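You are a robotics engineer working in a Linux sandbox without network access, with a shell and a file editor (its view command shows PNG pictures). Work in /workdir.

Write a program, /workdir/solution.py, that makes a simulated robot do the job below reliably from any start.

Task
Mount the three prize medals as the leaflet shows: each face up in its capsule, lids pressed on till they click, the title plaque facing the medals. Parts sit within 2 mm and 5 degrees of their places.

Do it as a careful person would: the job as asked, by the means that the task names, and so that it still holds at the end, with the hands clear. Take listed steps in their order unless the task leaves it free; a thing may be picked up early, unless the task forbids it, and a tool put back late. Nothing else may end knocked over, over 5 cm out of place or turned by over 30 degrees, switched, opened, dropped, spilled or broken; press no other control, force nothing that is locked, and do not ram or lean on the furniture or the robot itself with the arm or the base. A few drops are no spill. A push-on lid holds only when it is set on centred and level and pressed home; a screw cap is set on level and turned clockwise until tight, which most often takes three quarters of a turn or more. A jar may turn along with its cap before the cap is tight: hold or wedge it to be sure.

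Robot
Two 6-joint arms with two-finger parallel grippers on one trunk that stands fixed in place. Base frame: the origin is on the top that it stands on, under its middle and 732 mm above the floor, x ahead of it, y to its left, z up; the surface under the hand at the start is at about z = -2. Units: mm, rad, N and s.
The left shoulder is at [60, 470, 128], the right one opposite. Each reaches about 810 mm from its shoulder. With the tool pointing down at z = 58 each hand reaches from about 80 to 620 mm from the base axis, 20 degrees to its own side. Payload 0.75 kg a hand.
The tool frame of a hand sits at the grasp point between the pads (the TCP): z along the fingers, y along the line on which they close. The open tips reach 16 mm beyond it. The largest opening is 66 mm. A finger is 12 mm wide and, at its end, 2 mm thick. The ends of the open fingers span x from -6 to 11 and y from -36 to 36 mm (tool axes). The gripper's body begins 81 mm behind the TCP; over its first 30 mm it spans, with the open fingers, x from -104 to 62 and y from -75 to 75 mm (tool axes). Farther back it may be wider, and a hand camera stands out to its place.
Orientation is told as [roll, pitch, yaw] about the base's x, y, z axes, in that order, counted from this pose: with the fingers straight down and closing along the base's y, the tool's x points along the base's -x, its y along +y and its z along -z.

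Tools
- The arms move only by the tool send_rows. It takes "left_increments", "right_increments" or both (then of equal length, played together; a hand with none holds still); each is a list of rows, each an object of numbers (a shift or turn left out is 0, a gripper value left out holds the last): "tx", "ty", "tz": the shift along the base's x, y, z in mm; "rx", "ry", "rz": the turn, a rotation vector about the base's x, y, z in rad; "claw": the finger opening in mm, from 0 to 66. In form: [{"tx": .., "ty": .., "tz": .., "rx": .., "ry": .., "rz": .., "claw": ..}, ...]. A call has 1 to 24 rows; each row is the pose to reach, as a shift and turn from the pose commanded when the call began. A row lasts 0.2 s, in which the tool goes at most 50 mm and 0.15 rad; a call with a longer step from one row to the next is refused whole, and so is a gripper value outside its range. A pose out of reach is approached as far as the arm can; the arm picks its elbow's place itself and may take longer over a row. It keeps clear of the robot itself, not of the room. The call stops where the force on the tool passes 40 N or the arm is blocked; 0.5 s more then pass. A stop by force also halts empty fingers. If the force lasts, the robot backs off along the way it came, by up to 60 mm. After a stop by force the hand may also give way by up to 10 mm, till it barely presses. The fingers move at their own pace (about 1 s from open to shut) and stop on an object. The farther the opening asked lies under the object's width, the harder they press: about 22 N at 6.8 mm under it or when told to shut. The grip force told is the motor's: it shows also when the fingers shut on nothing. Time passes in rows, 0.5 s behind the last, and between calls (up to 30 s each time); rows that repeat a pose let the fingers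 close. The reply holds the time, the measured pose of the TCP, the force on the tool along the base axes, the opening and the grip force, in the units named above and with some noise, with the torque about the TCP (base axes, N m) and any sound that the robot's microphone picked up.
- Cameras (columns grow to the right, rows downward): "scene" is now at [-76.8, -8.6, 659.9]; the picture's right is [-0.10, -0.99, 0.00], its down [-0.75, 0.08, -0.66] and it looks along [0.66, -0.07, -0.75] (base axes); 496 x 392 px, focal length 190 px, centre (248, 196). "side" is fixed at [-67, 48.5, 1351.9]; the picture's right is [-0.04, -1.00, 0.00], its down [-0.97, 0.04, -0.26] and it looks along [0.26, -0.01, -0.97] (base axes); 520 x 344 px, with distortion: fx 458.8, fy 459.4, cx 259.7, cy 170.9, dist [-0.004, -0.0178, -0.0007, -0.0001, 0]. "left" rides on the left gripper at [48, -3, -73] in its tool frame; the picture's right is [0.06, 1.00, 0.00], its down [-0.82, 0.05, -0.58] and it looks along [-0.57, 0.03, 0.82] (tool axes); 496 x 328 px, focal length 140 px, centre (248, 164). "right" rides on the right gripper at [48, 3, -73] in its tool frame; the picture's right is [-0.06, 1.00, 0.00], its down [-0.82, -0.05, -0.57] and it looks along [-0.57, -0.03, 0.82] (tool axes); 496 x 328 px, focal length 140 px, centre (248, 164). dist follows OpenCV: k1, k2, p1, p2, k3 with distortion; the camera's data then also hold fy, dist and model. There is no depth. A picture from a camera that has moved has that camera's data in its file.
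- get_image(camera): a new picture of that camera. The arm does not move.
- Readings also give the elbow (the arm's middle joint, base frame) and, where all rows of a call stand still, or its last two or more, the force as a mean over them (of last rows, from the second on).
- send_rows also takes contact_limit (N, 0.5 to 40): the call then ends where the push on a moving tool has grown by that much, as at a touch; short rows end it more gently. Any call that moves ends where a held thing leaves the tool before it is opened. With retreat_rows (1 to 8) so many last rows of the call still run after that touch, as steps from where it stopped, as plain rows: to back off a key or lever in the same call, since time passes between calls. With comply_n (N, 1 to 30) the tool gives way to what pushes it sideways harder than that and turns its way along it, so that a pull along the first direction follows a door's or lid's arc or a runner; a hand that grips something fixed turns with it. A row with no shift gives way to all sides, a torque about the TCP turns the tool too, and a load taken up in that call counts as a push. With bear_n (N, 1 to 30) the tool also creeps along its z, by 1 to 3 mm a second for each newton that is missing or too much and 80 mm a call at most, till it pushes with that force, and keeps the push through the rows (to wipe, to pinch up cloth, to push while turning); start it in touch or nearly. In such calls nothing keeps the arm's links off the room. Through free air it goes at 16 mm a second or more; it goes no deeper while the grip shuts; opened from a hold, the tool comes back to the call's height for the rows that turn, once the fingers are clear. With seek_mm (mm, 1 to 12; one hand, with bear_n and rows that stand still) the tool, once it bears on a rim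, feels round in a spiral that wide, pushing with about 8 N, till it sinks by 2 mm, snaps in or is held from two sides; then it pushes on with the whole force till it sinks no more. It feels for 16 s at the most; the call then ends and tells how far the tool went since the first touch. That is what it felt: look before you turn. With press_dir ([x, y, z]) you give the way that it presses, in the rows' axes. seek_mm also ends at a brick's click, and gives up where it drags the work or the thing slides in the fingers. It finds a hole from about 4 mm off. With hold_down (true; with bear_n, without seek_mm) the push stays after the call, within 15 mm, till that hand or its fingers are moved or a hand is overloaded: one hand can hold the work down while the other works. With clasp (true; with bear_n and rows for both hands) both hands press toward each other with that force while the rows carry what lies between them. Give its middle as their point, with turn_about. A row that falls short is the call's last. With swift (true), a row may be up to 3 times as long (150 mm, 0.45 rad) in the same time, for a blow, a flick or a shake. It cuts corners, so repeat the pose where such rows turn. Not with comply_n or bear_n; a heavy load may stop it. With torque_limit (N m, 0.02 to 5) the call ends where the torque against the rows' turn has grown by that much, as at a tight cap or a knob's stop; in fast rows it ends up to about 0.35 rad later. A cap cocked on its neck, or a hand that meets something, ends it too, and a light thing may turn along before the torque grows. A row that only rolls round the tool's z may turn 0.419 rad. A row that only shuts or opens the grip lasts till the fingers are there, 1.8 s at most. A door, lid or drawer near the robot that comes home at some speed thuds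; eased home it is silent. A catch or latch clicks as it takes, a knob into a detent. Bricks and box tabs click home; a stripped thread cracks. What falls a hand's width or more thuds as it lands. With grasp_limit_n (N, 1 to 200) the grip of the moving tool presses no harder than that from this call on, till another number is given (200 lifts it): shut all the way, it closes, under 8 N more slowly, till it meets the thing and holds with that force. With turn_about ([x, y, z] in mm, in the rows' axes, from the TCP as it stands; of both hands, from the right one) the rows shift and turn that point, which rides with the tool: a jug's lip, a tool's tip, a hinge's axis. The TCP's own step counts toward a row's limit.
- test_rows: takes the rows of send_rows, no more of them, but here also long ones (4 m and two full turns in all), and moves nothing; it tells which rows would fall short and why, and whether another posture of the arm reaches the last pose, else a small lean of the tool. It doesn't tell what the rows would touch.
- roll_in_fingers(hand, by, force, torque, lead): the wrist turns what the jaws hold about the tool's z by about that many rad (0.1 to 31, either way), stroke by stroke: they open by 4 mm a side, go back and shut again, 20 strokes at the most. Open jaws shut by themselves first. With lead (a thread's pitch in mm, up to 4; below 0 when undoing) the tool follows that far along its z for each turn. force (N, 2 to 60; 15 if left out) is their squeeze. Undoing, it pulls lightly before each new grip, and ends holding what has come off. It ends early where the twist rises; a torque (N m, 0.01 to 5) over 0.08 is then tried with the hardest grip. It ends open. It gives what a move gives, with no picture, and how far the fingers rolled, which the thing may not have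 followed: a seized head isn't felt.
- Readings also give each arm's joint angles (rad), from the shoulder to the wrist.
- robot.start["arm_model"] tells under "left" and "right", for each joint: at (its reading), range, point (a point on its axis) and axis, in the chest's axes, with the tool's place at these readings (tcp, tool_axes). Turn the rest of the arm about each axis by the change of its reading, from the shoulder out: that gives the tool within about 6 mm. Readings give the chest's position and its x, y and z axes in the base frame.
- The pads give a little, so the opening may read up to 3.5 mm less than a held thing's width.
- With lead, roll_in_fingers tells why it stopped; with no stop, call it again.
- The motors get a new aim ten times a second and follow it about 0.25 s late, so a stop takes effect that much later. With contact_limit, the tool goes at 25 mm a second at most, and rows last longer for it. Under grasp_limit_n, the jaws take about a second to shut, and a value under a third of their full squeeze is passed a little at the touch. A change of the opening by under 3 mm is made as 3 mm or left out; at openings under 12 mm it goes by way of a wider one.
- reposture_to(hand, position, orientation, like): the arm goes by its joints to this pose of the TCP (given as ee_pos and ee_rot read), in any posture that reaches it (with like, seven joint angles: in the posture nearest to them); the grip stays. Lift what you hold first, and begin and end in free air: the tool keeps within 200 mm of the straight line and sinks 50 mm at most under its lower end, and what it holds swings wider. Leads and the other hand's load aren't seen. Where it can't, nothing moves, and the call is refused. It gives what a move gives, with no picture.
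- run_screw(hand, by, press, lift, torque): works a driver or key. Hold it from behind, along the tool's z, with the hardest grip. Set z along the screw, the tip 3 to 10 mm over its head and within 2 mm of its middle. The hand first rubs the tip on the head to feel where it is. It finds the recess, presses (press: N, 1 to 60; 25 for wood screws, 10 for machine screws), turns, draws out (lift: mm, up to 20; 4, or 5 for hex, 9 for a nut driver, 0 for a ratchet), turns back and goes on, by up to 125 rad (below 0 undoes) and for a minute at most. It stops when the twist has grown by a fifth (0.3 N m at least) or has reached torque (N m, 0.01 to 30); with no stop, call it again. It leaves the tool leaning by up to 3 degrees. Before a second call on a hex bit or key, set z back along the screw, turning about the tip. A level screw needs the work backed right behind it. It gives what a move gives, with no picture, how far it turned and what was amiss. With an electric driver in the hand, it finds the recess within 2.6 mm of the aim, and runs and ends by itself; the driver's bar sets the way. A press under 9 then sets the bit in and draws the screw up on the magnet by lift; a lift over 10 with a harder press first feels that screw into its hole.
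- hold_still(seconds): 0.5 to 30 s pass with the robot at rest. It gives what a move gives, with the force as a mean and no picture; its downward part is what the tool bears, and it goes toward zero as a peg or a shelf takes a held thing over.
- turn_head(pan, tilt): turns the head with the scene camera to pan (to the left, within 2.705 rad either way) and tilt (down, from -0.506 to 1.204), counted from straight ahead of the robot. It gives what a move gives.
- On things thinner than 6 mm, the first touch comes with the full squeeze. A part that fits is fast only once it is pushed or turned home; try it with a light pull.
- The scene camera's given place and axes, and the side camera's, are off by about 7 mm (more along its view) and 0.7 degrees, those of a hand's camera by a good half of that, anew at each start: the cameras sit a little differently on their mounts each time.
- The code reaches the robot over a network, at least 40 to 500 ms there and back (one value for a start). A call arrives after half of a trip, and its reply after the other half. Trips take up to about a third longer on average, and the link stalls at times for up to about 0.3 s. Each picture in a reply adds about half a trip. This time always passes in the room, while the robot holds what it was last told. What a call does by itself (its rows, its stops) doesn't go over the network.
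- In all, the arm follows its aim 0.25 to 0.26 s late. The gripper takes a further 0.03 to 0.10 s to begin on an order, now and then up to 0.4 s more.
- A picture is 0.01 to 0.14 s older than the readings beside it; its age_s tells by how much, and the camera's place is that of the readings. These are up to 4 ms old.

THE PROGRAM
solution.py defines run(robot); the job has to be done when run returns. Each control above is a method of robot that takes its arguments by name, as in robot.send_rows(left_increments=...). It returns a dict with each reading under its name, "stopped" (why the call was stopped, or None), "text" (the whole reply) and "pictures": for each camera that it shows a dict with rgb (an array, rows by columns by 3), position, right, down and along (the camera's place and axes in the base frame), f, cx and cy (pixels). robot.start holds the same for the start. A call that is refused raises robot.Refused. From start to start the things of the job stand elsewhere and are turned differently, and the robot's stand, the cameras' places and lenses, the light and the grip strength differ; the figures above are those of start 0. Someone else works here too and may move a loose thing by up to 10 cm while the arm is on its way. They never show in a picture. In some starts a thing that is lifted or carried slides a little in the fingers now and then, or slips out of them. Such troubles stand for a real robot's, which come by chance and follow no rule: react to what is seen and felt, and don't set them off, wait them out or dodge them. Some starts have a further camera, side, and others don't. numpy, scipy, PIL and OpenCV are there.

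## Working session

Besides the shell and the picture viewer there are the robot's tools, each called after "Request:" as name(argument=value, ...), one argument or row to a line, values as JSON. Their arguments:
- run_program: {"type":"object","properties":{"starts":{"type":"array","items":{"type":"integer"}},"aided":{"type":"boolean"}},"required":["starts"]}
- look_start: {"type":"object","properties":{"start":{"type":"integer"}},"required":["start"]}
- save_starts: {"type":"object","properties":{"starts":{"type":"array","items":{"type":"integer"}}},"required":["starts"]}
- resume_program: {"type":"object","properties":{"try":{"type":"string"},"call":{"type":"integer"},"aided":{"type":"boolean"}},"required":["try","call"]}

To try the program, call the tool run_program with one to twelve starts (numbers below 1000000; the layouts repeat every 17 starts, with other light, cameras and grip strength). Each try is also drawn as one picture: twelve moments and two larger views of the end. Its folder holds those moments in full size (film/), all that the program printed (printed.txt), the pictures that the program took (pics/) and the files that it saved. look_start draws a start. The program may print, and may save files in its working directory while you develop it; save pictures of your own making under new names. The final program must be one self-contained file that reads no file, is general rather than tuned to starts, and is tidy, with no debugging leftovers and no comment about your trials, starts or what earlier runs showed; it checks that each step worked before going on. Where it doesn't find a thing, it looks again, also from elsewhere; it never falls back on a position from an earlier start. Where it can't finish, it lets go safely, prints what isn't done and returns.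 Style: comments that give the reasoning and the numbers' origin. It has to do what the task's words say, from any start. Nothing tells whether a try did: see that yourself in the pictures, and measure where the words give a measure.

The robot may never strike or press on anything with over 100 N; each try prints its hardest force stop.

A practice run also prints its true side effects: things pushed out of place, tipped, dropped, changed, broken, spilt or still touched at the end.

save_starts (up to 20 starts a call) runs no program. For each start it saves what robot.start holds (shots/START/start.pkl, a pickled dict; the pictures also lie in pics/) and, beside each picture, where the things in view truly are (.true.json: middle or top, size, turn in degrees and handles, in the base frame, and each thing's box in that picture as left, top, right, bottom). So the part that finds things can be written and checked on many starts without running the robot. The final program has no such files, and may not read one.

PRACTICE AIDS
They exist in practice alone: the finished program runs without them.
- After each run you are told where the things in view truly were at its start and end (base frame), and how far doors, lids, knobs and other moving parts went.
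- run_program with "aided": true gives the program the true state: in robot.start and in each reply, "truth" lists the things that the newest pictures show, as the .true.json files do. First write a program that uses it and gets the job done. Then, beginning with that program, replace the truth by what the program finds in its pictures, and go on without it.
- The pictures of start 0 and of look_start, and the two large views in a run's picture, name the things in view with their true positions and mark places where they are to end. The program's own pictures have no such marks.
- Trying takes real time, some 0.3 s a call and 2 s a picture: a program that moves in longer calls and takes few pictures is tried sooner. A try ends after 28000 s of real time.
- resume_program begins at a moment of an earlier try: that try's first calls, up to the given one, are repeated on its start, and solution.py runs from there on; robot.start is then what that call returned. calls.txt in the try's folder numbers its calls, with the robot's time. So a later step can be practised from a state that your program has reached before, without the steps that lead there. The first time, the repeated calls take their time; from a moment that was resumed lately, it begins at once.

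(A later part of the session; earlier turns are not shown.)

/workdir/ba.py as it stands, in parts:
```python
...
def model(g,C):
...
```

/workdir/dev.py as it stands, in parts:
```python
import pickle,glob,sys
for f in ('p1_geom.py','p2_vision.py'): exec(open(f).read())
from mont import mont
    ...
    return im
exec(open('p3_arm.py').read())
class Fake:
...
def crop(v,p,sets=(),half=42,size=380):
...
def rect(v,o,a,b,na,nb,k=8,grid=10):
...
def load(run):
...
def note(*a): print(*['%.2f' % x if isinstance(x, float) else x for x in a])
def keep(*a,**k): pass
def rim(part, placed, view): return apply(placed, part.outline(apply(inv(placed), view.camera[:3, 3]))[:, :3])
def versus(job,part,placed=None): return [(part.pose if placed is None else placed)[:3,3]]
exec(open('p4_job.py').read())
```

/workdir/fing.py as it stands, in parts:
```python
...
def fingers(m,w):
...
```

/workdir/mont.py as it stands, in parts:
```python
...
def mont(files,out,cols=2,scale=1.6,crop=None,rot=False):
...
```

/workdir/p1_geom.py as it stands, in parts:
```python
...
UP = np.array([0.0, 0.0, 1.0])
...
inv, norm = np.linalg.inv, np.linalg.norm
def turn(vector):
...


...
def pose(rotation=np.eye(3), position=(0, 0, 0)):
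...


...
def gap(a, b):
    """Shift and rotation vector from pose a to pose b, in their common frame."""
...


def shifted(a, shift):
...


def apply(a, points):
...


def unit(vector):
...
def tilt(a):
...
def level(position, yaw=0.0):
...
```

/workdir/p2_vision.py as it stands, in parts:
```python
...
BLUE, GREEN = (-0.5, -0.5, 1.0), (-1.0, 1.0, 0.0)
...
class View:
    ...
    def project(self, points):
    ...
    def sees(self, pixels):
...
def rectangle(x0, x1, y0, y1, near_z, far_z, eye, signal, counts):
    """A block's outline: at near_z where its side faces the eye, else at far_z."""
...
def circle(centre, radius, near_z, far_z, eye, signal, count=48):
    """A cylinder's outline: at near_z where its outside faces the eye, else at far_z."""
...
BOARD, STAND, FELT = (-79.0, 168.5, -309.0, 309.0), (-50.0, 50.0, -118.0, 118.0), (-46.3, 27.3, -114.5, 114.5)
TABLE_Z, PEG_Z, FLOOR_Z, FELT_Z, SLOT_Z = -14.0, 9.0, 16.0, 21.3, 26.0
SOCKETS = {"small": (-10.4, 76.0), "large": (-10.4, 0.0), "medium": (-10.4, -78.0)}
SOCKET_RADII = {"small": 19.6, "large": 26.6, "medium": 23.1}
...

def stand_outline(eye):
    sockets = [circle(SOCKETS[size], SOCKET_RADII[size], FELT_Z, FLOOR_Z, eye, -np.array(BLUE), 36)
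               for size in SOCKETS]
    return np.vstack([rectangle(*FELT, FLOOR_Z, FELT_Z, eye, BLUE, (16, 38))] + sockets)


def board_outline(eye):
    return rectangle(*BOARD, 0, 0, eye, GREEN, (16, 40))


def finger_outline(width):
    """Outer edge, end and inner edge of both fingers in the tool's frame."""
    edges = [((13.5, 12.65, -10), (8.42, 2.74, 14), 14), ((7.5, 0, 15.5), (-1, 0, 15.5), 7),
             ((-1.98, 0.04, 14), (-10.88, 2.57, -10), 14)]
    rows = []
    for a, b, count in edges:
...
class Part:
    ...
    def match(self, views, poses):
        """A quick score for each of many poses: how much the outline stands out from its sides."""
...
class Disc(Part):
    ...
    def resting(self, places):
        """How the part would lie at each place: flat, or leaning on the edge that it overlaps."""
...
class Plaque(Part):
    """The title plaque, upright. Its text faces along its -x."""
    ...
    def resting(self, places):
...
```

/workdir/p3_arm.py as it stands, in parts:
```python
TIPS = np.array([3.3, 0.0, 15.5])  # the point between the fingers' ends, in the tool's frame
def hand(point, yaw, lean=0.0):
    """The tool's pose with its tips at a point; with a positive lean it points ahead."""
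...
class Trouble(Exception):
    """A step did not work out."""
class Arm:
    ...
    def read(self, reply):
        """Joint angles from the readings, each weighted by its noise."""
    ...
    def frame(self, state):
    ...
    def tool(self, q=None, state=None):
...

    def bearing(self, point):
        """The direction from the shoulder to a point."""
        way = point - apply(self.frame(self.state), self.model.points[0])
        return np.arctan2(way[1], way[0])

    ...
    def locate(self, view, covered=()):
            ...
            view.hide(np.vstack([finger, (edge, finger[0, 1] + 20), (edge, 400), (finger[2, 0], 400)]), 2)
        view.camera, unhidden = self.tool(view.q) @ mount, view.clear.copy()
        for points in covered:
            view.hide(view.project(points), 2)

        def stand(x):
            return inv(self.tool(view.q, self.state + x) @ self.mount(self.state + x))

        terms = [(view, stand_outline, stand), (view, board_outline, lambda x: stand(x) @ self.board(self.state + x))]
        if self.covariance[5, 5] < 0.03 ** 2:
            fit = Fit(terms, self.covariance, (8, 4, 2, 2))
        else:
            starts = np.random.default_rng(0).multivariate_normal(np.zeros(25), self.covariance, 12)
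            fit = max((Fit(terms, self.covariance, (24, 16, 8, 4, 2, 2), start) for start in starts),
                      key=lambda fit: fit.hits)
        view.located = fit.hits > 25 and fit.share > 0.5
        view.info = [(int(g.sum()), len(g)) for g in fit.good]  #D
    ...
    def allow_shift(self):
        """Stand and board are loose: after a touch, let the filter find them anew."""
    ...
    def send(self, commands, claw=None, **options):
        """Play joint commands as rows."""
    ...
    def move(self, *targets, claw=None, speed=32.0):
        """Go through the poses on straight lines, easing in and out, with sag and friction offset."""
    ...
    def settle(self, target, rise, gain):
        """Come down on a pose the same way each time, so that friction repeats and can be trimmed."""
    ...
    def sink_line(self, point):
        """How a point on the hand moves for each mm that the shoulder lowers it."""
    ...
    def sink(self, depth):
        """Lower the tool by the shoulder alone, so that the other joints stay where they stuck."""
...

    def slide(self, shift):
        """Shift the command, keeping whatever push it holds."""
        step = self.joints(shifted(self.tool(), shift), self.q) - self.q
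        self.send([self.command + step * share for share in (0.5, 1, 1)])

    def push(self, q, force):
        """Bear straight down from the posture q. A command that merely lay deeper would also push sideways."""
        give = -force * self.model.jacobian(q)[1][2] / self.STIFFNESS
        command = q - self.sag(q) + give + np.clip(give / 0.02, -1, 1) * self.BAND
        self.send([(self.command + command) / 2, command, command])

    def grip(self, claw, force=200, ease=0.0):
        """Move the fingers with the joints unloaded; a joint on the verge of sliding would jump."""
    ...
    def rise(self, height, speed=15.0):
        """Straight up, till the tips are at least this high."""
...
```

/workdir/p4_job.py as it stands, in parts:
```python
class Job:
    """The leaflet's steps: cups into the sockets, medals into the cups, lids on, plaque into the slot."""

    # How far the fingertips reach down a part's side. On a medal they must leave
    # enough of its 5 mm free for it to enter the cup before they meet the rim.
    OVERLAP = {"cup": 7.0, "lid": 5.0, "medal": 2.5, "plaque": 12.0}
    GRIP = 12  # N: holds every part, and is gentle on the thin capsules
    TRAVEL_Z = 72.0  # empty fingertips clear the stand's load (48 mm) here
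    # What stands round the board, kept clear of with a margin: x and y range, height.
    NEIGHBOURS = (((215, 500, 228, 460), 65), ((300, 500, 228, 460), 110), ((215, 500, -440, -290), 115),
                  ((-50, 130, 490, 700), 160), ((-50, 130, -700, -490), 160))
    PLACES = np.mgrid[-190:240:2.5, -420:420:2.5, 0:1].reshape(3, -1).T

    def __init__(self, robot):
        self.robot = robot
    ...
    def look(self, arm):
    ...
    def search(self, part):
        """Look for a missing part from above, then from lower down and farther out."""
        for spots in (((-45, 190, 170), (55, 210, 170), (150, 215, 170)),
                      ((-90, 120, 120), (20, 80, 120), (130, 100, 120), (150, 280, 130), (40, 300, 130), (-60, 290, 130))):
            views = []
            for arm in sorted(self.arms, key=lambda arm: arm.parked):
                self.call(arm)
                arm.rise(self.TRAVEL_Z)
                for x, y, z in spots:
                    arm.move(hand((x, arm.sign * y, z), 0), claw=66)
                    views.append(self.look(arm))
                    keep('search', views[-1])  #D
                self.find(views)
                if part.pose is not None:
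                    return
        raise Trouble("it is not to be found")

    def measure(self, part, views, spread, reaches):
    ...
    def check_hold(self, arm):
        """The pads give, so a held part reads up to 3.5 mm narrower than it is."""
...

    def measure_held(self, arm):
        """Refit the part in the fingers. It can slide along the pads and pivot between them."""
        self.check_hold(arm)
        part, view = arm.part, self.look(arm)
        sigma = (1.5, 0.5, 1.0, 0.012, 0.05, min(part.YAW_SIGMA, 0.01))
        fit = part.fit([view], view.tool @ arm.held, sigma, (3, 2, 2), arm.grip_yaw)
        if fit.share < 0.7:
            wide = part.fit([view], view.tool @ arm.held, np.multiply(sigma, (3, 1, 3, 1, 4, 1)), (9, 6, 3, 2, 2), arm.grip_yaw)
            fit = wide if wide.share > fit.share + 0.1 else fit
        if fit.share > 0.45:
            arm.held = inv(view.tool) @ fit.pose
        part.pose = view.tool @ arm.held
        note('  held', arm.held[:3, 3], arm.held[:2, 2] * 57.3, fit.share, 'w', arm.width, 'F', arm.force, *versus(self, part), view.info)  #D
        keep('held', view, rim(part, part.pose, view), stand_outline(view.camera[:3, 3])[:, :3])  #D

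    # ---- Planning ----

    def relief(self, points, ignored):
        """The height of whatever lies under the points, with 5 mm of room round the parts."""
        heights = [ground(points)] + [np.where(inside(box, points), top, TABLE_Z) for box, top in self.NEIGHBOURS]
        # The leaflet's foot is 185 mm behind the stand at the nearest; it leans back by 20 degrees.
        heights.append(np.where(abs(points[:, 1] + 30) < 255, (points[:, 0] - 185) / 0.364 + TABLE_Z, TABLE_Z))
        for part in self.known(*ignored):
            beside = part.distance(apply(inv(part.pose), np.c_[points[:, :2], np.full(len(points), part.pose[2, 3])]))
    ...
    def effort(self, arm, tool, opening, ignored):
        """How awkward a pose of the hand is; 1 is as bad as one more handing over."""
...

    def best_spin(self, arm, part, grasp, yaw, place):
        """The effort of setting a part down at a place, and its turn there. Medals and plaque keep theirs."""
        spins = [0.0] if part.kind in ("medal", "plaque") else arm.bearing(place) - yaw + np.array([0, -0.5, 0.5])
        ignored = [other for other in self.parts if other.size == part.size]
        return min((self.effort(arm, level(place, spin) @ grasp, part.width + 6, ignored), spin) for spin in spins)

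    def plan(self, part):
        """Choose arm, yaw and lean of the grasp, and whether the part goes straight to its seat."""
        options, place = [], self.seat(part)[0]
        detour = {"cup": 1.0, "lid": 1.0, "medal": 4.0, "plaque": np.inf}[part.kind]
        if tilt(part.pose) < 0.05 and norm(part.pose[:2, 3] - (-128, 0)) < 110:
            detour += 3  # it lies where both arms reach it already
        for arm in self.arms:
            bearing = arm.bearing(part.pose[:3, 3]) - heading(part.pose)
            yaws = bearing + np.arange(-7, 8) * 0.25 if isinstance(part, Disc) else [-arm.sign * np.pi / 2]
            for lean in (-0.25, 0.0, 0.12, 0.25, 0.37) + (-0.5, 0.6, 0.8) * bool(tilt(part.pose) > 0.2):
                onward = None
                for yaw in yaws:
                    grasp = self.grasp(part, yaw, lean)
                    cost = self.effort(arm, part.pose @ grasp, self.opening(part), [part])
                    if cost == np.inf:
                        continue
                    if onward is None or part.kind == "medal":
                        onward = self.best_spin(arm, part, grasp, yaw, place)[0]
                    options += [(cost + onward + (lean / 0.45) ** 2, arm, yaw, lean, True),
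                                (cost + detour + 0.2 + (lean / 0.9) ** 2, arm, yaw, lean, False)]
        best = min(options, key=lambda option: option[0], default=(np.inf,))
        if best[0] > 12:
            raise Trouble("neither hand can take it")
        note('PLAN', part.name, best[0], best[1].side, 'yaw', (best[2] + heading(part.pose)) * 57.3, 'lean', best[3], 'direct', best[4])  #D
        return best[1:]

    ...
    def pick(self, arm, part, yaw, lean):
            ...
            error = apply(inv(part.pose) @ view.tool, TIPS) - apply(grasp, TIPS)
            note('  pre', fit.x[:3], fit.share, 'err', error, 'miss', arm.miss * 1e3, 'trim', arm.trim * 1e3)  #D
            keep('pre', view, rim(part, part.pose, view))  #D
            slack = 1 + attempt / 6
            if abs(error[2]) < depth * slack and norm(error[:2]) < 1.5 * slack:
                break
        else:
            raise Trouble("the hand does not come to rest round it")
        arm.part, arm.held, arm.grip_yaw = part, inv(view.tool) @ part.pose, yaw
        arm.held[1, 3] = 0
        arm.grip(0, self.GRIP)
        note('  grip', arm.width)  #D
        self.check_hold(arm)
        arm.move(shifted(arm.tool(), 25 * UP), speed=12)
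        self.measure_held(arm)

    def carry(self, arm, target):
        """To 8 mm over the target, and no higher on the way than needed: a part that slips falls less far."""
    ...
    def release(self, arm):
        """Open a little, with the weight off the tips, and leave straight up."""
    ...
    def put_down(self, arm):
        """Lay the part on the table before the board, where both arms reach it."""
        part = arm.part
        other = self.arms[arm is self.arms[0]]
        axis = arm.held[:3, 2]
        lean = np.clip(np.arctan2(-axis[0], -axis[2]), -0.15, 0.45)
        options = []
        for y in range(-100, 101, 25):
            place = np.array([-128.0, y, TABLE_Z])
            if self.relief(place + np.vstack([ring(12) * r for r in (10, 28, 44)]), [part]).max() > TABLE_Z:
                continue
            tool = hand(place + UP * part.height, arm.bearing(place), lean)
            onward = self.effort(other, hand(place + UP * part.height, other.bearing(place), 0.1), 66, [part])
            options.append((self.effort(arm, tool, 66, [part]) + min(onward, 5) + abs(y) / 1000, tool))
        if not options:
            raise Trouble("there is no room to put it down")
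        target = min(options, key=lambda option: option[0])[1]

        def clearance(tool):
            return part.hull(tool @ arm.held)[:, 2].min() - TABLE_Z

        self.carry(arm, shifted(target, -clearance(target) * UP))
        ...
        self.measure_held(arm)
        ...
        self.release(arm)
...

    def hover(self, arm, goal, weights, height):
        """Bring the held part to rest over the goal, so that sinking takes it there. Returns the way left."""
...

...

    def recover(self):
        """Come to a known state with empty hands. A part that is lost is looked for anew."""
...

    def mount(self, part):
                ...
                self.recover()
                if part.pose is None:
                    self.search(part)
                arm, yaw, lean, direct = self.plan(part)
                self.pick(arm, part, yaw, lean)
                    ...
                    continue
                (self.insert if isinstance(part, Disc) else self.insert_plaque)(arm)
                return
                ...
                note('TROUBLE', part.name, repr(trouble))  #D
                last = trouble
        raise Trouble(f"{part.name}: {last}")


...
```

View /workdir/start0/pics/000_scene.png

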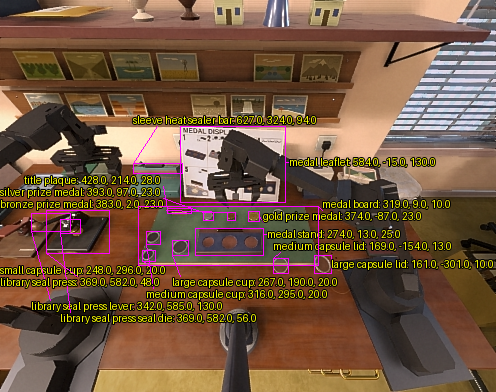

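```bash
cd /workdir && sed -n 91,215p runs/016_start0/notes.txt | grep -v "free fit" | cut -c1-185
```

```text
130   hover [-0.8  0.6] 2.79 [0.2 0.1 0.1] miss [-0.4  0.8  1.9 -1.6 -6.1 -2.2] trim [-1.3 -1.6  5.4 -0.2 -5.8  0.3]
132   held [ 5.9 -0.1 24.5] [-13.6   0. ] 0.96 w 44.30 F [-0.5  0.   1.7] at [-10.2 -78.2  23.2] t0.2 TRUE [ -9.8 -77.2  22.9] t1 [(34, 38), (20, 21)]
132   hover [0.4 0.6] 1.89 [-0.1 -0.2  0.1] miss [  0.8   4.8 -10.3   0.4   9.9  -2. ] trim [-0.9  0.8  0.2 -0.  -0.8 -0.7]
134   held [ 6.  -0.  24.6] [-13.9  -0. ] 0.95 w 43.80 F [ 1.7 -0.5  3.5] at [ -9.7 -78.6  23.6] t0.2 TRUE [ -9.7 -78.1  23.9] t1 [(39, 43), (21, 21)]
134   hover [0.8 0.2] 2.30 [0.2 0.  0.1] miss [ 1.1  1.2 -0.9 -0.3  2.6 -0.1] trim [-0.4  1.4 -0.2 -0.1  0.5 -0.8]
136   held [ 5.9 -0.  24.7] [-13.8   0. ] 0.95 w 43.80 F [ 0.6 -0.9  2.5] at [-10.1 -79.9  23. ] t0.1 TRUE [ -9.6 -79.2  22.9] t1 [(37, 44), (21, 21)]
136   hover [ 0.5 -1.1] 1.65 [-0.1 -0.  -0.3] miss [ 0.5 -3.6  4.9 -3.4 -0.3  6.1] trim [-0.1 -0.4  2.3 -1.8  0.4  2.3]
138   held [ 5.9 -0.1 24.7] [-13.8  -0. ] 0.96 w 43.80 F [ 0.7 -1.7  2.3] at [-10.3 -77.4  23.7] t0.3 TRUE [ -9.8 -77.1  23.9] t1 [(28, 34), (21, 21)]
138   hover [0.2 1.5] 2.44 [ 0.3 -0.1  0.1] miss [ 0.1  1.2 -0.9  1.5 -2.1 -3.2] trim [-0.1  0.2  1.8 -1.1 -0.7  0.7]
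140   held [ 5.9 -0.  24.7] [-13.8  -0.1] 0.95 w 43.80 F [ 0.4 -0.8  2.6] at [-10.4 -79.4  23.7] t0.2 TRUE [ -9.7 -78.2  23.9] t1 [(37, 42), (19, 21)]
140   hover [ 0.2 -0.5] 2.39 [-0.2 -0.1  0.1] miss [ 0.5  1.2 -2.1 -1.1  2.8 -1.1] trim [ 0.2  0.9  0.7 -1.6  0.7  0.1]
142   sunk at [-10.8 -77.4  16.1] t0.5 TRUE [-10.8 -77.2  15.9] t0 tips [-10.6 -77.7  25.6] F [-1.6  6.1  3.7] [(34, 36), (19, 21)]
147   verify 1.00 [ 0.1 -0.1  0. ] 0.40 at [-10.4 -78.2  16. ] t0.4 TRUE [ -9.8 -78.2  15.9] t0 [(52, 55), (31, 31)]
147   cup at [ 0.1 -0.1  0. ]
147 PLAN large medal 0.16 right yaw 57.15 lean 0.12 direct True
151   measure 0.96 46 at [111.7 -89.9   9.1] t0.0 TRUE [110.1 -89.8   8.9] t0 y0 [(28, 42), (34, 35)]
154   measure 0.98 47 at [112.9 -90.2   8.4] t0.1 TRUE [110.1 -89.8   8.9] t0 y0 [(13, 14), (19, 19)]
156   pre [ 0.1 -0.1 -0.1] 1.00 err [-0.5 -0.9  1.1] miss [-1.1  6.3 -8.8  3.   5.8 -5.3] trim [ 1.6  1.3  1.  -1.8 -2.9  1.7]
158   pre [ 0.1 -0.  -0.4] 0.96 err [0.2 0.3 1.3] miss [-0.6 -2.5  6.8  1.2 -6.6 -4.1] trim [ 1.2 -0.2  5.1 -1.1 -6.9 -0.7]
160   pre [ 0.1 -0.3  0.2] 0.94 err [0.4 0.1 0.4] miss [ 1.4  1.7 -2.4 -2.5  4.5 -0.2] trim [ 2.   0.8  3.6 -2.6 -4.2 -0.9]
162   grip 44.20
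164   held [ 4.5  0.  17.9] [-8.3 -0.3] 1.00 w 44.20 F [ 0.9  1.1 -5.2] at [112.8 -93.6  30.8] t2.4 TRUE [110.3 -91.9  30.9] t1 y0 [(19, 19), (16, 16)]
166   held [ 4.6 -0.  17.6] [-7.8 -0.3] 0.89 w 44.20 F [-3.  -9.7 -1.7] at [-12.6   0.6  48.3] t0.8 TRUE [-12.    2.1  46.9] t2 y0 [(48, 59), (16, 27)]
169   held [ 4.8 -0.  17.3] [-8.3 -0.3] 0.91 w 44.20 F [1.  1.4 2.8] at [-9.7  0.9 38.2] t0.5 TRUE [-9.1  2.3 36.9] t1 y0 [(48, 54), (16, 25)]
169   hover [ 0.5 -0.4] 5.18 [-0.4  0.3 -0.3] miss [ 1.8 -1.3  4.5 -2.2 -4.5 -0.6] trim [ 1.6 -1.2  4.  -1.9 -4.1 -0.5]
171   held [ 4.5  0.1 17.9] [-7.9 -0.4] 0.86 w 44.20 F [0.2 1.5 1.7] at [-10.3  -0.   34.9] t0.5 TRUE [-9.8  0.3 33.9] t2 y1 [(48, 51), (15, 25)]
171   hover [ 0.1 -0.8] 1.87 [ 0.4 -0.3  0.1] miss [-0.6  3.2 -5.9  1.8  3.3  2.5] trim [ 1.3  0.4  1.1 -1.  -2.4  0.7]
173   held [ 4.6 -0.  17.8] [-7.9 -0.6] 0.91 w 44.20 F [0.2 1.4 2.6] at [-11.1   0.9  35.8] t0.2 TRUE [-11.    2.1  34.9] t1 y0 [(46, 50), (15, 25)]
173   hover [-0.8  0. ] 2.79 [ 0.1  0.2 -0.1] miss [-1.6  0.6 -0.1 -0.3  0.7  0. ] trim [ 0.5  0.7  1.  -1.1 -2.1  0.7]
175   held [ 4.6  0.1 17.9] [-7.9 -0.6] 0.94 w 44.20 F [0.3 1.7 2.6] at [-10.1   1.   34.7] t0.0 TRUE [-10.    2.2  33.9] t1 y0 [(47, 50), (16, 25)]
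175   hover [0.3 0.2] 1.72 [ 0.   0.  -0.1] miss [ 0.1 -2.1  1.9  0.8 -0.9 -0.5] trim [ 0.6 -0.3  2.  -0.7 -2.5  0.5]
177   sunk at [-10.6   0.2  32. ] t0.2 TRUE [-9.9  1.2 30.9] t1 y0 tips [-10.    0.9  34.5] F [-0.8 -3.7  2.8] [(50, 50), (16, 25)]
182   verify 0.81 [ 0.4 -0.2  2.7] 6.33 at [-10.1   0.3  30.4] t6.3 TRUE [-9.6  0.3 27.9] t0 y0 [(65, 67), (30, 36)]
182 PLAN small medal 0.55 left yaw -50.01 lean 0.12 direct True
185   measure 1.00 48 at [107.7   2.6   8.8] t0.0 TRUE [109.9  -0.4   8.9] t0 y0 [(27, 51), (27, 27)]
188   measure 0.96 46 at [108.2   2.2   8.1] t0.1 TRUE [109.9  -0.4   8.9] t0 y0 [(11, 14), (14, 14)]
190   pre [-0.  -0.1 -0.5] 0.98 err [-2.   1.  -0.6] miss [ -2.1   8.1 -19.    0.3  12.4  -2.8] trim [ 0.3  3.4 -6.1 -1.   4.2  4.3]
192   pre [ 0.2 -0.1 -0.2] 0.96 err [ 0.5 -0.6  0.6] miss [ 0.4  0.   1.5 -0.6  3.  -3. ] trim [ 0.6  3.4 -5.2 -1.4  6.   2.5]
194   grip 30.20
196   held [ 3.7 -0.1 18.1] [-9.1  0.2] 1.00 w 30.20 F [ 1.  -0.3 -4.9] at [107.6   3.3  29.8] t3.3 TRUE [109.7   0.7  30.9] t0 y0 [(13, 17), (12, 12)]
198   held [ 3.7 -0.4 18. ] [-9.   0.5] 0.94 w 30.20 F [ 3.6 -6.  -1.3] at [-8.7 75.8 46.5] t0.2 TRUE [-7.5 74.9 46.9] t3 y0 [(46, 47), (17, 22)]
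201   held [ 3.9 -0.3 17.5] [-9.2  0.7] 0.97 w 30.20 F [ 0.5 -0.1  2.4] at [-10.4  76.   37.6] t0.3 TRUE [-9.6 74.7 37.9] t3 y0 [(34, 43), (17, 21)]
201   hover [-0.1  0. ] 4.63 [-0.1  0.3 -0.2] miss [-0.1  0.6 -0.2 -2.4  2.4  5.1] trim [-0.1  0.6 -0.2 -2.2  2.2  4.6]
203   sunk at [-10.4  76.3  31.9] t0.6 TRUE [-9.7 75.7 31.9] t2 y0 tips [-10.   76.2  34. ] F [ 0.3 -0.3  3.4] [(42, 42), (15, 19)]
208   verify 0.62 [-0.5  0.7  5.3] 8.09 at [-11.4  77.4  33. ] t8.1 TRUE [-10.5  76.3  27.9] t0 y3 [(67, 67), (36, 40)]
208 PLAN medium medal 0.65 left yaw -57.14 lean 0.12 direct True
210   measure 0.98 47 at [108.8  95.8   8.4] t0.0 TRUE [110.   95.2   8.9] t0 y0 [(19, 38), (29, 36)]
213   measure 0.94 45 at [109.4  95.6   7.8] t0.1 TRUE [110.   95.2   8.9] t0 y0 [(8, 14), (18, 18)]
215   pre [ 0.  -0.3 -0.2] 0.96 err [1.7 1.1 0.6] miss [ 2.4  2.3 -3.5  1.   7.9  0.9] trim [-2.  -1.6  4.3  0.7 -1.5 -3.8]
217   pre [-0.3  0.2 -0.1] 0.94 err [ 0.4  0.4 -0.6] miss [ 1.4 -0.7 -2.4 -1.9  4.4  2. ] trim [-1.1 -2.1  2.8 -0.5  1.2 -2.6]
219   grip 37.10
221   held [ 4.5 -0.1 16.9] [-8.6  0.2] 1.00 w 37.10 F [-0.1  0.6 -4. ] at [109.1  96.9  30.7] t2.7 TRUE [109.9  95.3  31.9] t0 y0 [(13, 19), (14, 14)]
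223   held [ 4.6 -0.2 16.7] [-8.8  0.5] 0.82 w 37.10 F [-3.1 11.6 -1.4] at [-11.9 -79.   47.1] t0.5 TRUE [-11.5 -80.4  46.9] t2 y-1 [(29, 30), (22, 22)]
226   held [ 4.7 -0.2 16.5] [-8.9  0.7] 0.91 w 37.10 F [ 0.6 -1.2  2. ] at [ -9.9 -79.4  37.9] t0.2 TRUE [ -9.5 -80.2  37.9] t3 y-1 [(33, 33), (20, 20)]
226   hover [ 0.1 -0.6] 4.92 [-0.1  0.2 -0.2] miss [ 0.2 -3.1  7.6 -1.6 -3.8  3.5] trim [ 0.2 -2.8  6.9 -1.4 -3.4  3.2]
228   held [ 4.7 -0.2 16.5] [-8.8  0.7] 0.97 w 37.10 F [ 1.6 -0.9  2.2] at [-10.1 -78.9  35.1] t0.0 TRUE [ -9.5 -80.2  34.9] t3 y-1 [(35, 35), (20, 20)]
228   hover [ 0.1 -0.4] 2.08 [-0.   0.  -0.1] miss [-0.4 -2.4  4.6  0.2 -2.7  1.3] trim [-0.  -4.   9.2 -1.3 -4.8  3.8]
230   held [ 4.7 -0.2 16.5] [-8.8  0.9] 0.94 w 37.10 F [ 0.6 -2.1  2.6] at [-11.1 -77.8  33.6] t0.3 TRUE [-10.6 -79.3  32.9] t2 y-1 [(36, 38), (20, 20)]
230   hover [-0.8  0.4] 0.63 [ 0.1  0.2 -0.1] miss [-1.  -1.4 -2.  -0.9 -0.6  1.3] trim [-0.5 -4.7  8.1 -1.8 -5.1  4.5]
232   held [ 4.7 -0.2 16.5] [-8.7  1. ] 0.97 w 37.10 F [ 1.3 -0.3  2.6] at [-10.9 -78.   34. ] t0.3 TRUE [ -9.6 -79.2  33.9] t3 y-1 [(36, 37), (18, 20)]
232   hover [-0.6  0.3] 0.99 [-0.1 -0.2 -0.2] miss [ -2.4   3.9 -10.    3.4   7.8  -2.5] trim [-1.7 -2.8  3.2 -0.1 -1.2  3.2]
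233    !! send_rows None stopped in row 8 (left hand): the held thing left the tool; the commanded pose is now the measured one
233 TROUBLE medium medal Trouble('the arm stopped: stopped in row 8 (left hand): the held thing left the tool; the commanded pose is now the measured one')
244 found title plaque 0.19 0.59 at [133.  214.9  -0.9] t2.6 TRUE [133.4 215.1   0.4] t0 y0
276 TROUBLE medium medal Trouble('it is not to be found')
314 TROUBLE medium medal Trouble('it is not to be found')
352 TROUBLE medium medal Trouble('it is not to be found')
390 TROUBLE medium medal Trouble('it is not to be found')
428 TROUBLE medium medal Trouble('it is not to be found')
466 TROUBLE medium medal Trouble('it is not to be found')
504 TROUBLE medium medal Trouble('it is not to be found')
542 TROUBLE medium medal Trouble('it is not to be found')
543 END real 836.88 cpu 52.58
```

```bash
cd /workdir && cat > t2.py <<'E'
exec(open('dev.py').read())
d=load('016'); ims=[]
for nm,ns in (('large medal',(151,154,160,164,175,182)),('small medal',(185,188,192,196,201,208)),('medium medal',(210,213,217,221,228,None))):
    for k in ns:
        if k is None:
            n=[n for n in d['notes'] if n['tag']=='search' and n['n']>244][4]; P=level((-10.4,-78,27.7))
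        else:
            n=[n for n in d['notes'] if n['n']==k][0]; P=n['poses'][nm]
        v=n['v']; o=apply(P,(30,30,5))
        ims.append(rect(v,o,-P[:3,1],-P[:3,0],60,60,4.4).astype(np.uint8))
mont(ims,'v/a.png',6,1)
E
python3 t2.py
```

```text
(no output)
```

View /workdir/v/a.png

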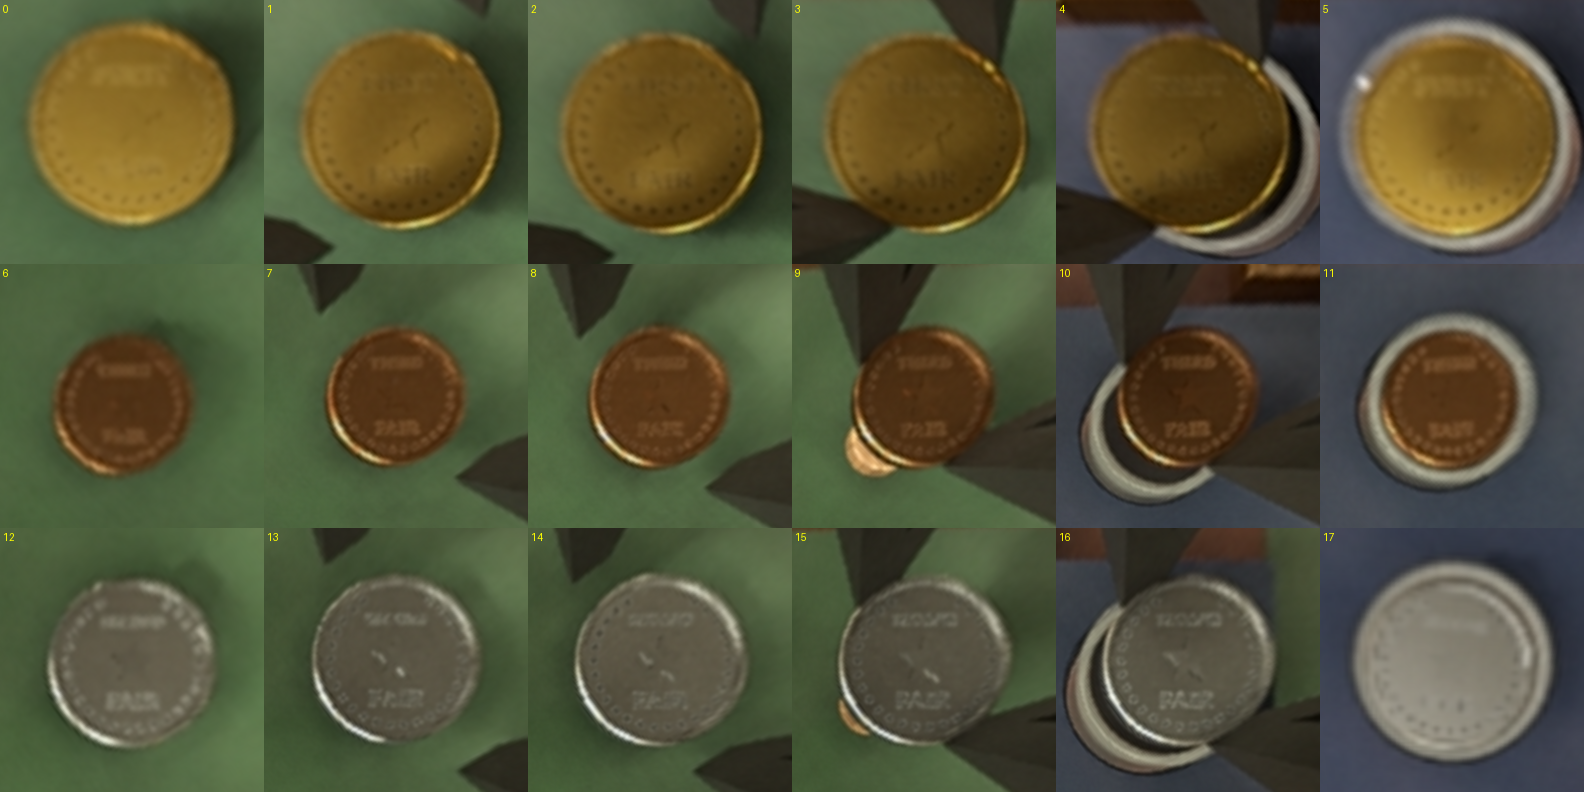

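```bash
cd /workdir && mkdir -p old/v1 && cp p?_*.py old/v1/ && python3 - <<'E'
import re
def sub(f,a,b):
    s=open(f).read(); assert s.count(a)==1,(f,a,s.count(a)); open(f,'w').write(s.replace(a,b))
def between(f,a,b,new):
    s=open(f).read(); i=s.index(a); j=s.index(b,i); open(f,'w').write(s[:i]+new+s[j:])

between('p2_vision.py','def stand_outline','def board_outline','''def stand_outline(eye):
    sockets = [circle(SOCKETS[size], SOCKET_RADII[size], FELT_Z, FLOOR_Z, eye, -np.array(BLUE), 36)
               for size in SOCKETS]
    return np.vstack([rectangle(*FELT, FLOOR_Z, FELT_Z, eye, BLUE, (16, 38))] + sockets)


def crisp_outline(eye):
    """The stand's outline without the felt's sides where they face the eye: shadow and slot blur their foot."""
    rows = stand_outline(eye)
    facing = ((eye - rows[:, :3]) * np.cross(rows[:, 3:6], UP)).sum(1)
    limit = np.where(rows[:, 0] == FELT[1], 0.0, 0.2 * (eye[2] - FELT_Z))
    return rows[(facing < limit) | (rows[:, 8] < 0)]


''')
sub('p3_arm.py','terms = [(view, stand_outline, stand), (view, board_outline','terms = [(view, crisp_outline, stand), (view, board_outline')
between('p3_arm.py','    def slide(','    def push(','''    def slide(self, shift):
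        """Move a point at the tips sideways by the wrist alone, which keeps its height."""
        jacobian = self.model.jacobian(self.q)[1][[0, 1, 5], 3:]
        step = np.linalg.solve(jacobian, np.r_[(shift @ self.frame(self.state)[:3, :3])[:2], 0])
        step = np.r_[0, 0, 0, step + np.clip(step / 0.004, -1, 1) * self.BAND[3:]]
        self.send([self.command + step * share for share in (0.5, 1, 1)])

''')
sub('p3_arm.py','''    def bearing(self, point):''','''    def tips_z(self):
        """The height of the fingertips' lowest corner."""
        return apply(self.tool(), [(x, 0, TIPS[2]) for x in (-1.0, 7.5)])[:, 2].min()

    def bearing(self, point):''')

f='p4_job.py'
between(f,'    def measure_held','    # ---- Planning','''    def measure_held(self, arm):
        """Refit the part in the fingers. It can slide along the pads, and pivot between them when touched."""
        self.check_hold(arm)
        part, view = arm.part, self.look(arm)
        yaw = min(part.YAW_SIGMA, 0.01)
        fit = part.fit([view], view.tool @ arm.held, (1.0, 0.5, 0.5, 0.004, 0.004, yaw), (3, 2, 2), arm.grip_yaw)
        if fit.share < 0.85:
            fits = [part.fit([view], view.tool @ arm.held, (4, 0.5, 3, 0.012, 0.2, yaw), reaches, arm.grip_yaw)
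                    for reaches in ((3, 2, 2), (9, 6, 3, 2, 2))]
            note('   shares', fit.share, fits[0].share, fits[1].share)  #D
            fit = max([fit] + fits, key=lambda other: other.share + 0.1 * (other is fit))
        if fit.share > 0.45:
            arm.held = inv(view.tool) @ fit.pose
        part.pose = view.tool @ arm.held
        note('  held', arm.held[:3, 3], arm.held[:2, 2] * 57.3, fit.share, 'w', arm.width, *versus(self, part), view.info)  #D
        keep('held', view, rim(part, part.pose, view))  #D

''')
between(f,'    def best_spin','    def plan(','''    def entry(self, part, yaw, spin):
        """The part's pose as it meets its seat, and the way to slide it then.

        The parts have only 0.6 mm to spare all round, less than the arm's scatter. So
        the edge nearest the robot goes in first, well clear of the wall, and is slid
        to the wall before the rest follows. A lid's edge is outside its cup's wall.
        """
        seat, mouth = self.seat(part)
        ahead = turn((spin + yaw) * UP)[:, 0]
        clear = ahead * self.CLEAR[part.kind]
        rotation = turn(np.cross(ahead, UP) * self.SLANT[part.kind] / part.radius) @ turn(spin * UP)
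        return pose(rotation, np.r_[seat[:2], mouth + self.SLANT[part.kind]] + clear), -2 * clear

    def best_spin(self, arm, part, grasp, yaw):
        """The effort of setting a part into its seat, and its turn there. Medals and plaque keep theirs."""
        facing = arm.bearing(self.seat(part)[0]) - yaw
        spins = [0.0] if part.kind in ("medal", "plaque") else facing + np.array([0, -0.5, 0.5])
        ignored = [other for other in self.parts if other.size == part.size]
        return min((self.effort(arm, shifted(self.entry(part, yaw, spin)[0], -5 * UP) @ grasp, part.width + 6, ignored),
                    spin) for spin in spins)

''')
sub(f,'options, place = [], self.seat(part)[0]','options = []')
sub(f,'self.best_spin(arm, part, grasp, yaw, place)[0]','self.best_spin(arm, part, grasp, yaw)[0]')
sub(f,'    GRIP = 12','''    SLANT = {"cup": 2.5, "lid": 2.5, "medal": 2.2, "plaque": 3.8}  # mm by which the near edge leads the middle
    CLEAR = {"cup": 1.3, "lid": -1.3, "medal": 1.2, "plaque": 1.8}  # mm by which it keeps off the wall
    GRIP = 12''')
sub(f,'''        arm.part, arm.held, arm.grip_yaw = part, inv(view.tool) @ part.pose, yaw
        arm.held[1, 3] = 0
        arm.grip(0, self.GRIP)
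        note('  grip', arm.width)  #D
''','''        arm.part, arm.held, arm.grip_yaw = part, inv(view.tool) @ part.pose, yaw
        arm.grip(0, self.GRIP)
        note('  grip', arm.width, 'jump', gap(view.tool, arm.tool())[:3])  #D
        arm.held = inv(arm.tool()) @ part.pose
        arm.held[1, 3] = 0
''')
between(f,'    def hover(','    def recover(','''    def hover(self, arm, goal):
        """Bring the held part to rest over the goal, so that sinking takes it there. Returns the way left."""
        part = arm.part
        # mm and rad that will do. Across its slot the plaque has no slant to help it.
        limits = (0.8, 0.8, 9, 0.06, 0.06, 9) if isinstance(part, Disc) else (0.35, 1.2, 9, 0.03, 0.03, 0.009)
        for attempt in range(9):
            line = arm.sink_line(goal[:3, 3])
            arm.settle(shifted(goal, -3 * line) @ inv(arm.held), 8, max(0.8 / (attempt + 1), 0.25))
            self.measure_held(arm)
            error = gap(goal, part.pose)
            left = error[2]
            error[:3] += line * left
            note('  hover', error[:2], left, error[3:] * 57.3)  #D
            if norm(error / limits) < 1 + attempt / 10 and 0 < left < 7:
                return left
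        raise Trouble("the hand does not come to rest over the seat")

    def insert(self, arm):
        """Set the held part into its seat and let go of it."""
        part = arm.part
        seat, mouth = self.seat(part)
        spin = self.best_spin(arm, part, inv(arm.held), arm.grip_yaw)[1]
        goal, slide = self.entry(part, arm.grip_yaw, spin)
        self.carry(arm, goal @ inv(arm.held))
        arm.move(shifted(goal, 12 * UP) @ inv(arm.held), speed=15)
        arm.trim[:] = 0
        # What the pictures cannot tell is tried out: each new attempt aims a little to another side.
        for aside in (0, 0.6, -0.6, 0, 1.2, -1.2):
            left = self.hover(arm, shifted(goal, aside * np.cross(UP, unit(slide))))
            lead = self.SLANT[part.kind]
            if part.kind == "medal":  # it drops the last bit, for the tips must stay off the rim
                arm.sink(min(left + 4.5, arm.tips_z() - mouth - 0.2))
                arm.slide(slide)
                expected = mouth + 1.0
            else:
                arm.sink(left + lead + 0.5)
                note('  bite', (arm.tool() @ arm.held)[:3, 3] - goal[:3, 3], 'F', arm.force)  #D
                arm.slide(slide)
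                note('  slid', (arm.tool() @ arm.held)[:3, 3] - goal[:3, 3], 'of', slide, 'F', arm.force)  #D
                arm.sink(mouth - seat[2] + 2.5)
                expected = seat[2] + 1.8
            self.measure_held(arm)
            note('  sunk', part.pose[:3, 3] - seat, 'of', slide, 'tips', arm.tips_z(), 'F', arm.force)  #D
            if part.pose[2, 3] < expected:
                break
            arm.move(shifted(arm.tool(), 15 * UP), speed=8)
            self.measure_held(arm)
        else:
            raise Trouble("it does not go into its seat")
        self.release(arm)
        part.pose = level(seat, spin)
        self.verify(arm, part)

    def verify(self, arm, part):
        """Check that a part sits in its seat. One that has caught on the rim stands 2.5 mm too high."""
        seat = self.seat(part)[0]
        if part.kind in ("medal", "lid"):  # their outlines merge with the cup's, so they are felt for
            top = seat + part.height * UP
            excess = self.touch(arm, top) - top[2]
            note('  touch', excess, 'F', arm.force, *versus(self, part))  #D
            if part.kind == "lid" and abs(excess) < 2:
                self.press(arm)
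            arm.rise(self.TRAVEL_Z, 12)
            v = self.look(arm); note('  after', *versus(self, part), 'board', arm.state[16:18], arm.state[18] * 57.3); keep('verify', v)  #D
            if abs(excess) > 2:
                raise Trouble("it does not sit in its seat")
        else:
            if part.kind == "plaque":
                arm.move(hand((5, 0, 75), 0, 0.35))
            view = self.look(arm)
            fit = part.fit([view], part.pose, (1.5, 1.5, 2, 0.08, 0.08, part.YAW_SIGMA), (4, 2, 2))
            note('  verify', fit.share, fit.x[:3], tilt(fit.pose) * 57.3, *versus(self, part, fit.pose), view.info)  #D
            keep('verify', view, rim(part, fit.pose, view))  #D
            if part.kind == "cup":
                if fit.share < 0.5 or tilt(fit.pose) > 0.08 or norm(fit.pose[:3, 3] - seat) > 3:
                    part.pose = fit.pose
                    raise Trouble("it does not sit in its seat")
                part.pose = part.fit([view], part.pose, (0.6, 0.6, 0.3, 0.002, 0.002, 0.001), (2, 2)).pose
                note('  cup at', part.pose[:3, 3] - seat)  #D
        part.seated = True

    def touch(self, arm, top):
        """Set the fingertips lightly on a point, and tell the height at which they stop."""
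        target = min((hand(top, arm.bearing(top), lean) for lean in (0, 0.12, 0.25, 0.37)),
                     key=lambda tool: self.effort(arm, shifted(tool, 3 * UP), 14, self.parts))
        arm.move(shifted(target, 16 * UP), claw=14, speed=20)
        arm.trim[:] = 0
        for _ in range(4):
            line = arm.sink_line(top)
            arm.settle(shifted(target, -6 * line), 8, 0.8)
            error = gap(target, self.look(arm).tool)
            if norm((error[:3] + line * error[2])[:2]) < 1.8:
                break
        arm.sink(error[2] + 4)
        self.look(arm)
        return arm.tips_z()

    def press(self, arm):
        """Press on the lid under the fingertips, harder and harder, till it clicks."""
        touch, clicks = arm.q, arm.clicks
        for force in range(6, 40, 4):
            arm.push(touch, force)
            note('  press', force, arm.force, arm.clicks - clicks, (arm.q - touch) * 1e3)  #D
            if arm.clicks > clicks or norm(arm.force) > 32:  # the robot itself stops at 40 N
                break
        arm.push(touch, 0)
        for each in self.arms:
            each.allow_shift()
        if arm.clicks == clicks:
            raise Trouble("it did not click")

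''')
sub(f,'(self.insert if isinstance(part, Disc) else self.insert_plaque)(arm)','self.insert(arm)')
sub(f,'''                if part.pose is None:
                    self.search(part)
''','''                if part.pose is None and not self.search(part):
                    raise Trouble("it is not to be found")
''')
sub(f,'''                if part.pose is not None:
                    return
        raise Trouble("it is not to be found")
''','''                if part.pose is not None:
                    return True
        return False
''')
sub(f,'''                last = trouble
''','''                last = trouble
                if 'be found' in str(trouble) or 'not sit' in str(trouble) or 'click' in str(trouble): part.pose = level(self.seat(part)[0]); return  #D
''')
E
cat > t2.py <<'E'
exec(open('dev.py').read())
d=load('016')
V=[n['v'] for n in d['notes'] if n['tag']=='survey']
p=Plaque(); poses=p.resting(Job.PLACES); sc=p.match(V,poses)
for _ in range(6):
    g=poses[sc.argmax()]
    near=sorted((v for v in V if v.sees(v.project(g[None,:3,3]))[0]),key=lambda v:norm(v.camera[:3,3]-g[:3,3]))[:3]
    f=p.fit(near,g,(4,4,1.5,.01,.01,.03),(3,2,2)); print(g[:3,3],sc.max(),f.strength,f.share,f.pose[:3,3],[(int(x.sum()),len(x)) for x in f.good])
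    sc[norm(poses[:,:2,3]-g[:2,3],axis=1)<20]=0
P=level((133,215,0))
mont([crop(v,(133,215,16),[v.project(rim(p,P,v))],70,400) for v in V[:5]]+[crop(v,(133,215,16),[],70,400) for v in V[:5]],'v/a.png',5,1)
E
python3 t2.py
```

```text
[-20.  157.5   0. ] 0.07591850105800085 0.009654466538903343 0.09451219512195122 [-18.65 156.66   0.57] [(5, 100), (4, 114), (22, 114)]
[132.5 215.    0. ] 0.07355926391739775 0.05679877764531152 0.5426621160409556 [133.18 214.06  -1.73] [(24, 65), (36, 114), (99, 114)]
[-45. 120.   0.] 0.07300233293873333 0.033872413381500564 0.2765273311897106 [-45.46 117.39  -9.45] [(12, 83), (25, 114), (49, 114)]
[ -5.  207.5   0. ] 0.06945067531512675 0.039937275186367006 0.2446043165467626 [ -4.   212.7   -1.17] [(22, 67), (24, 97), (22, 114)]
[ 112.5 -117.5    0. ] 0.06440566137954082 0.006176025591062376 0.06228373702422145 [ 114.28 -120.43   -0.79] [(7, 114), (6, 61), (5, 114)]
[167.5 275.    0. ] 0.06420345358752651 0.04550645993187789 0.5209790209790209 [166.56 273.07   2.67] [(20, 114), (61, 84), (68, 88)]
```

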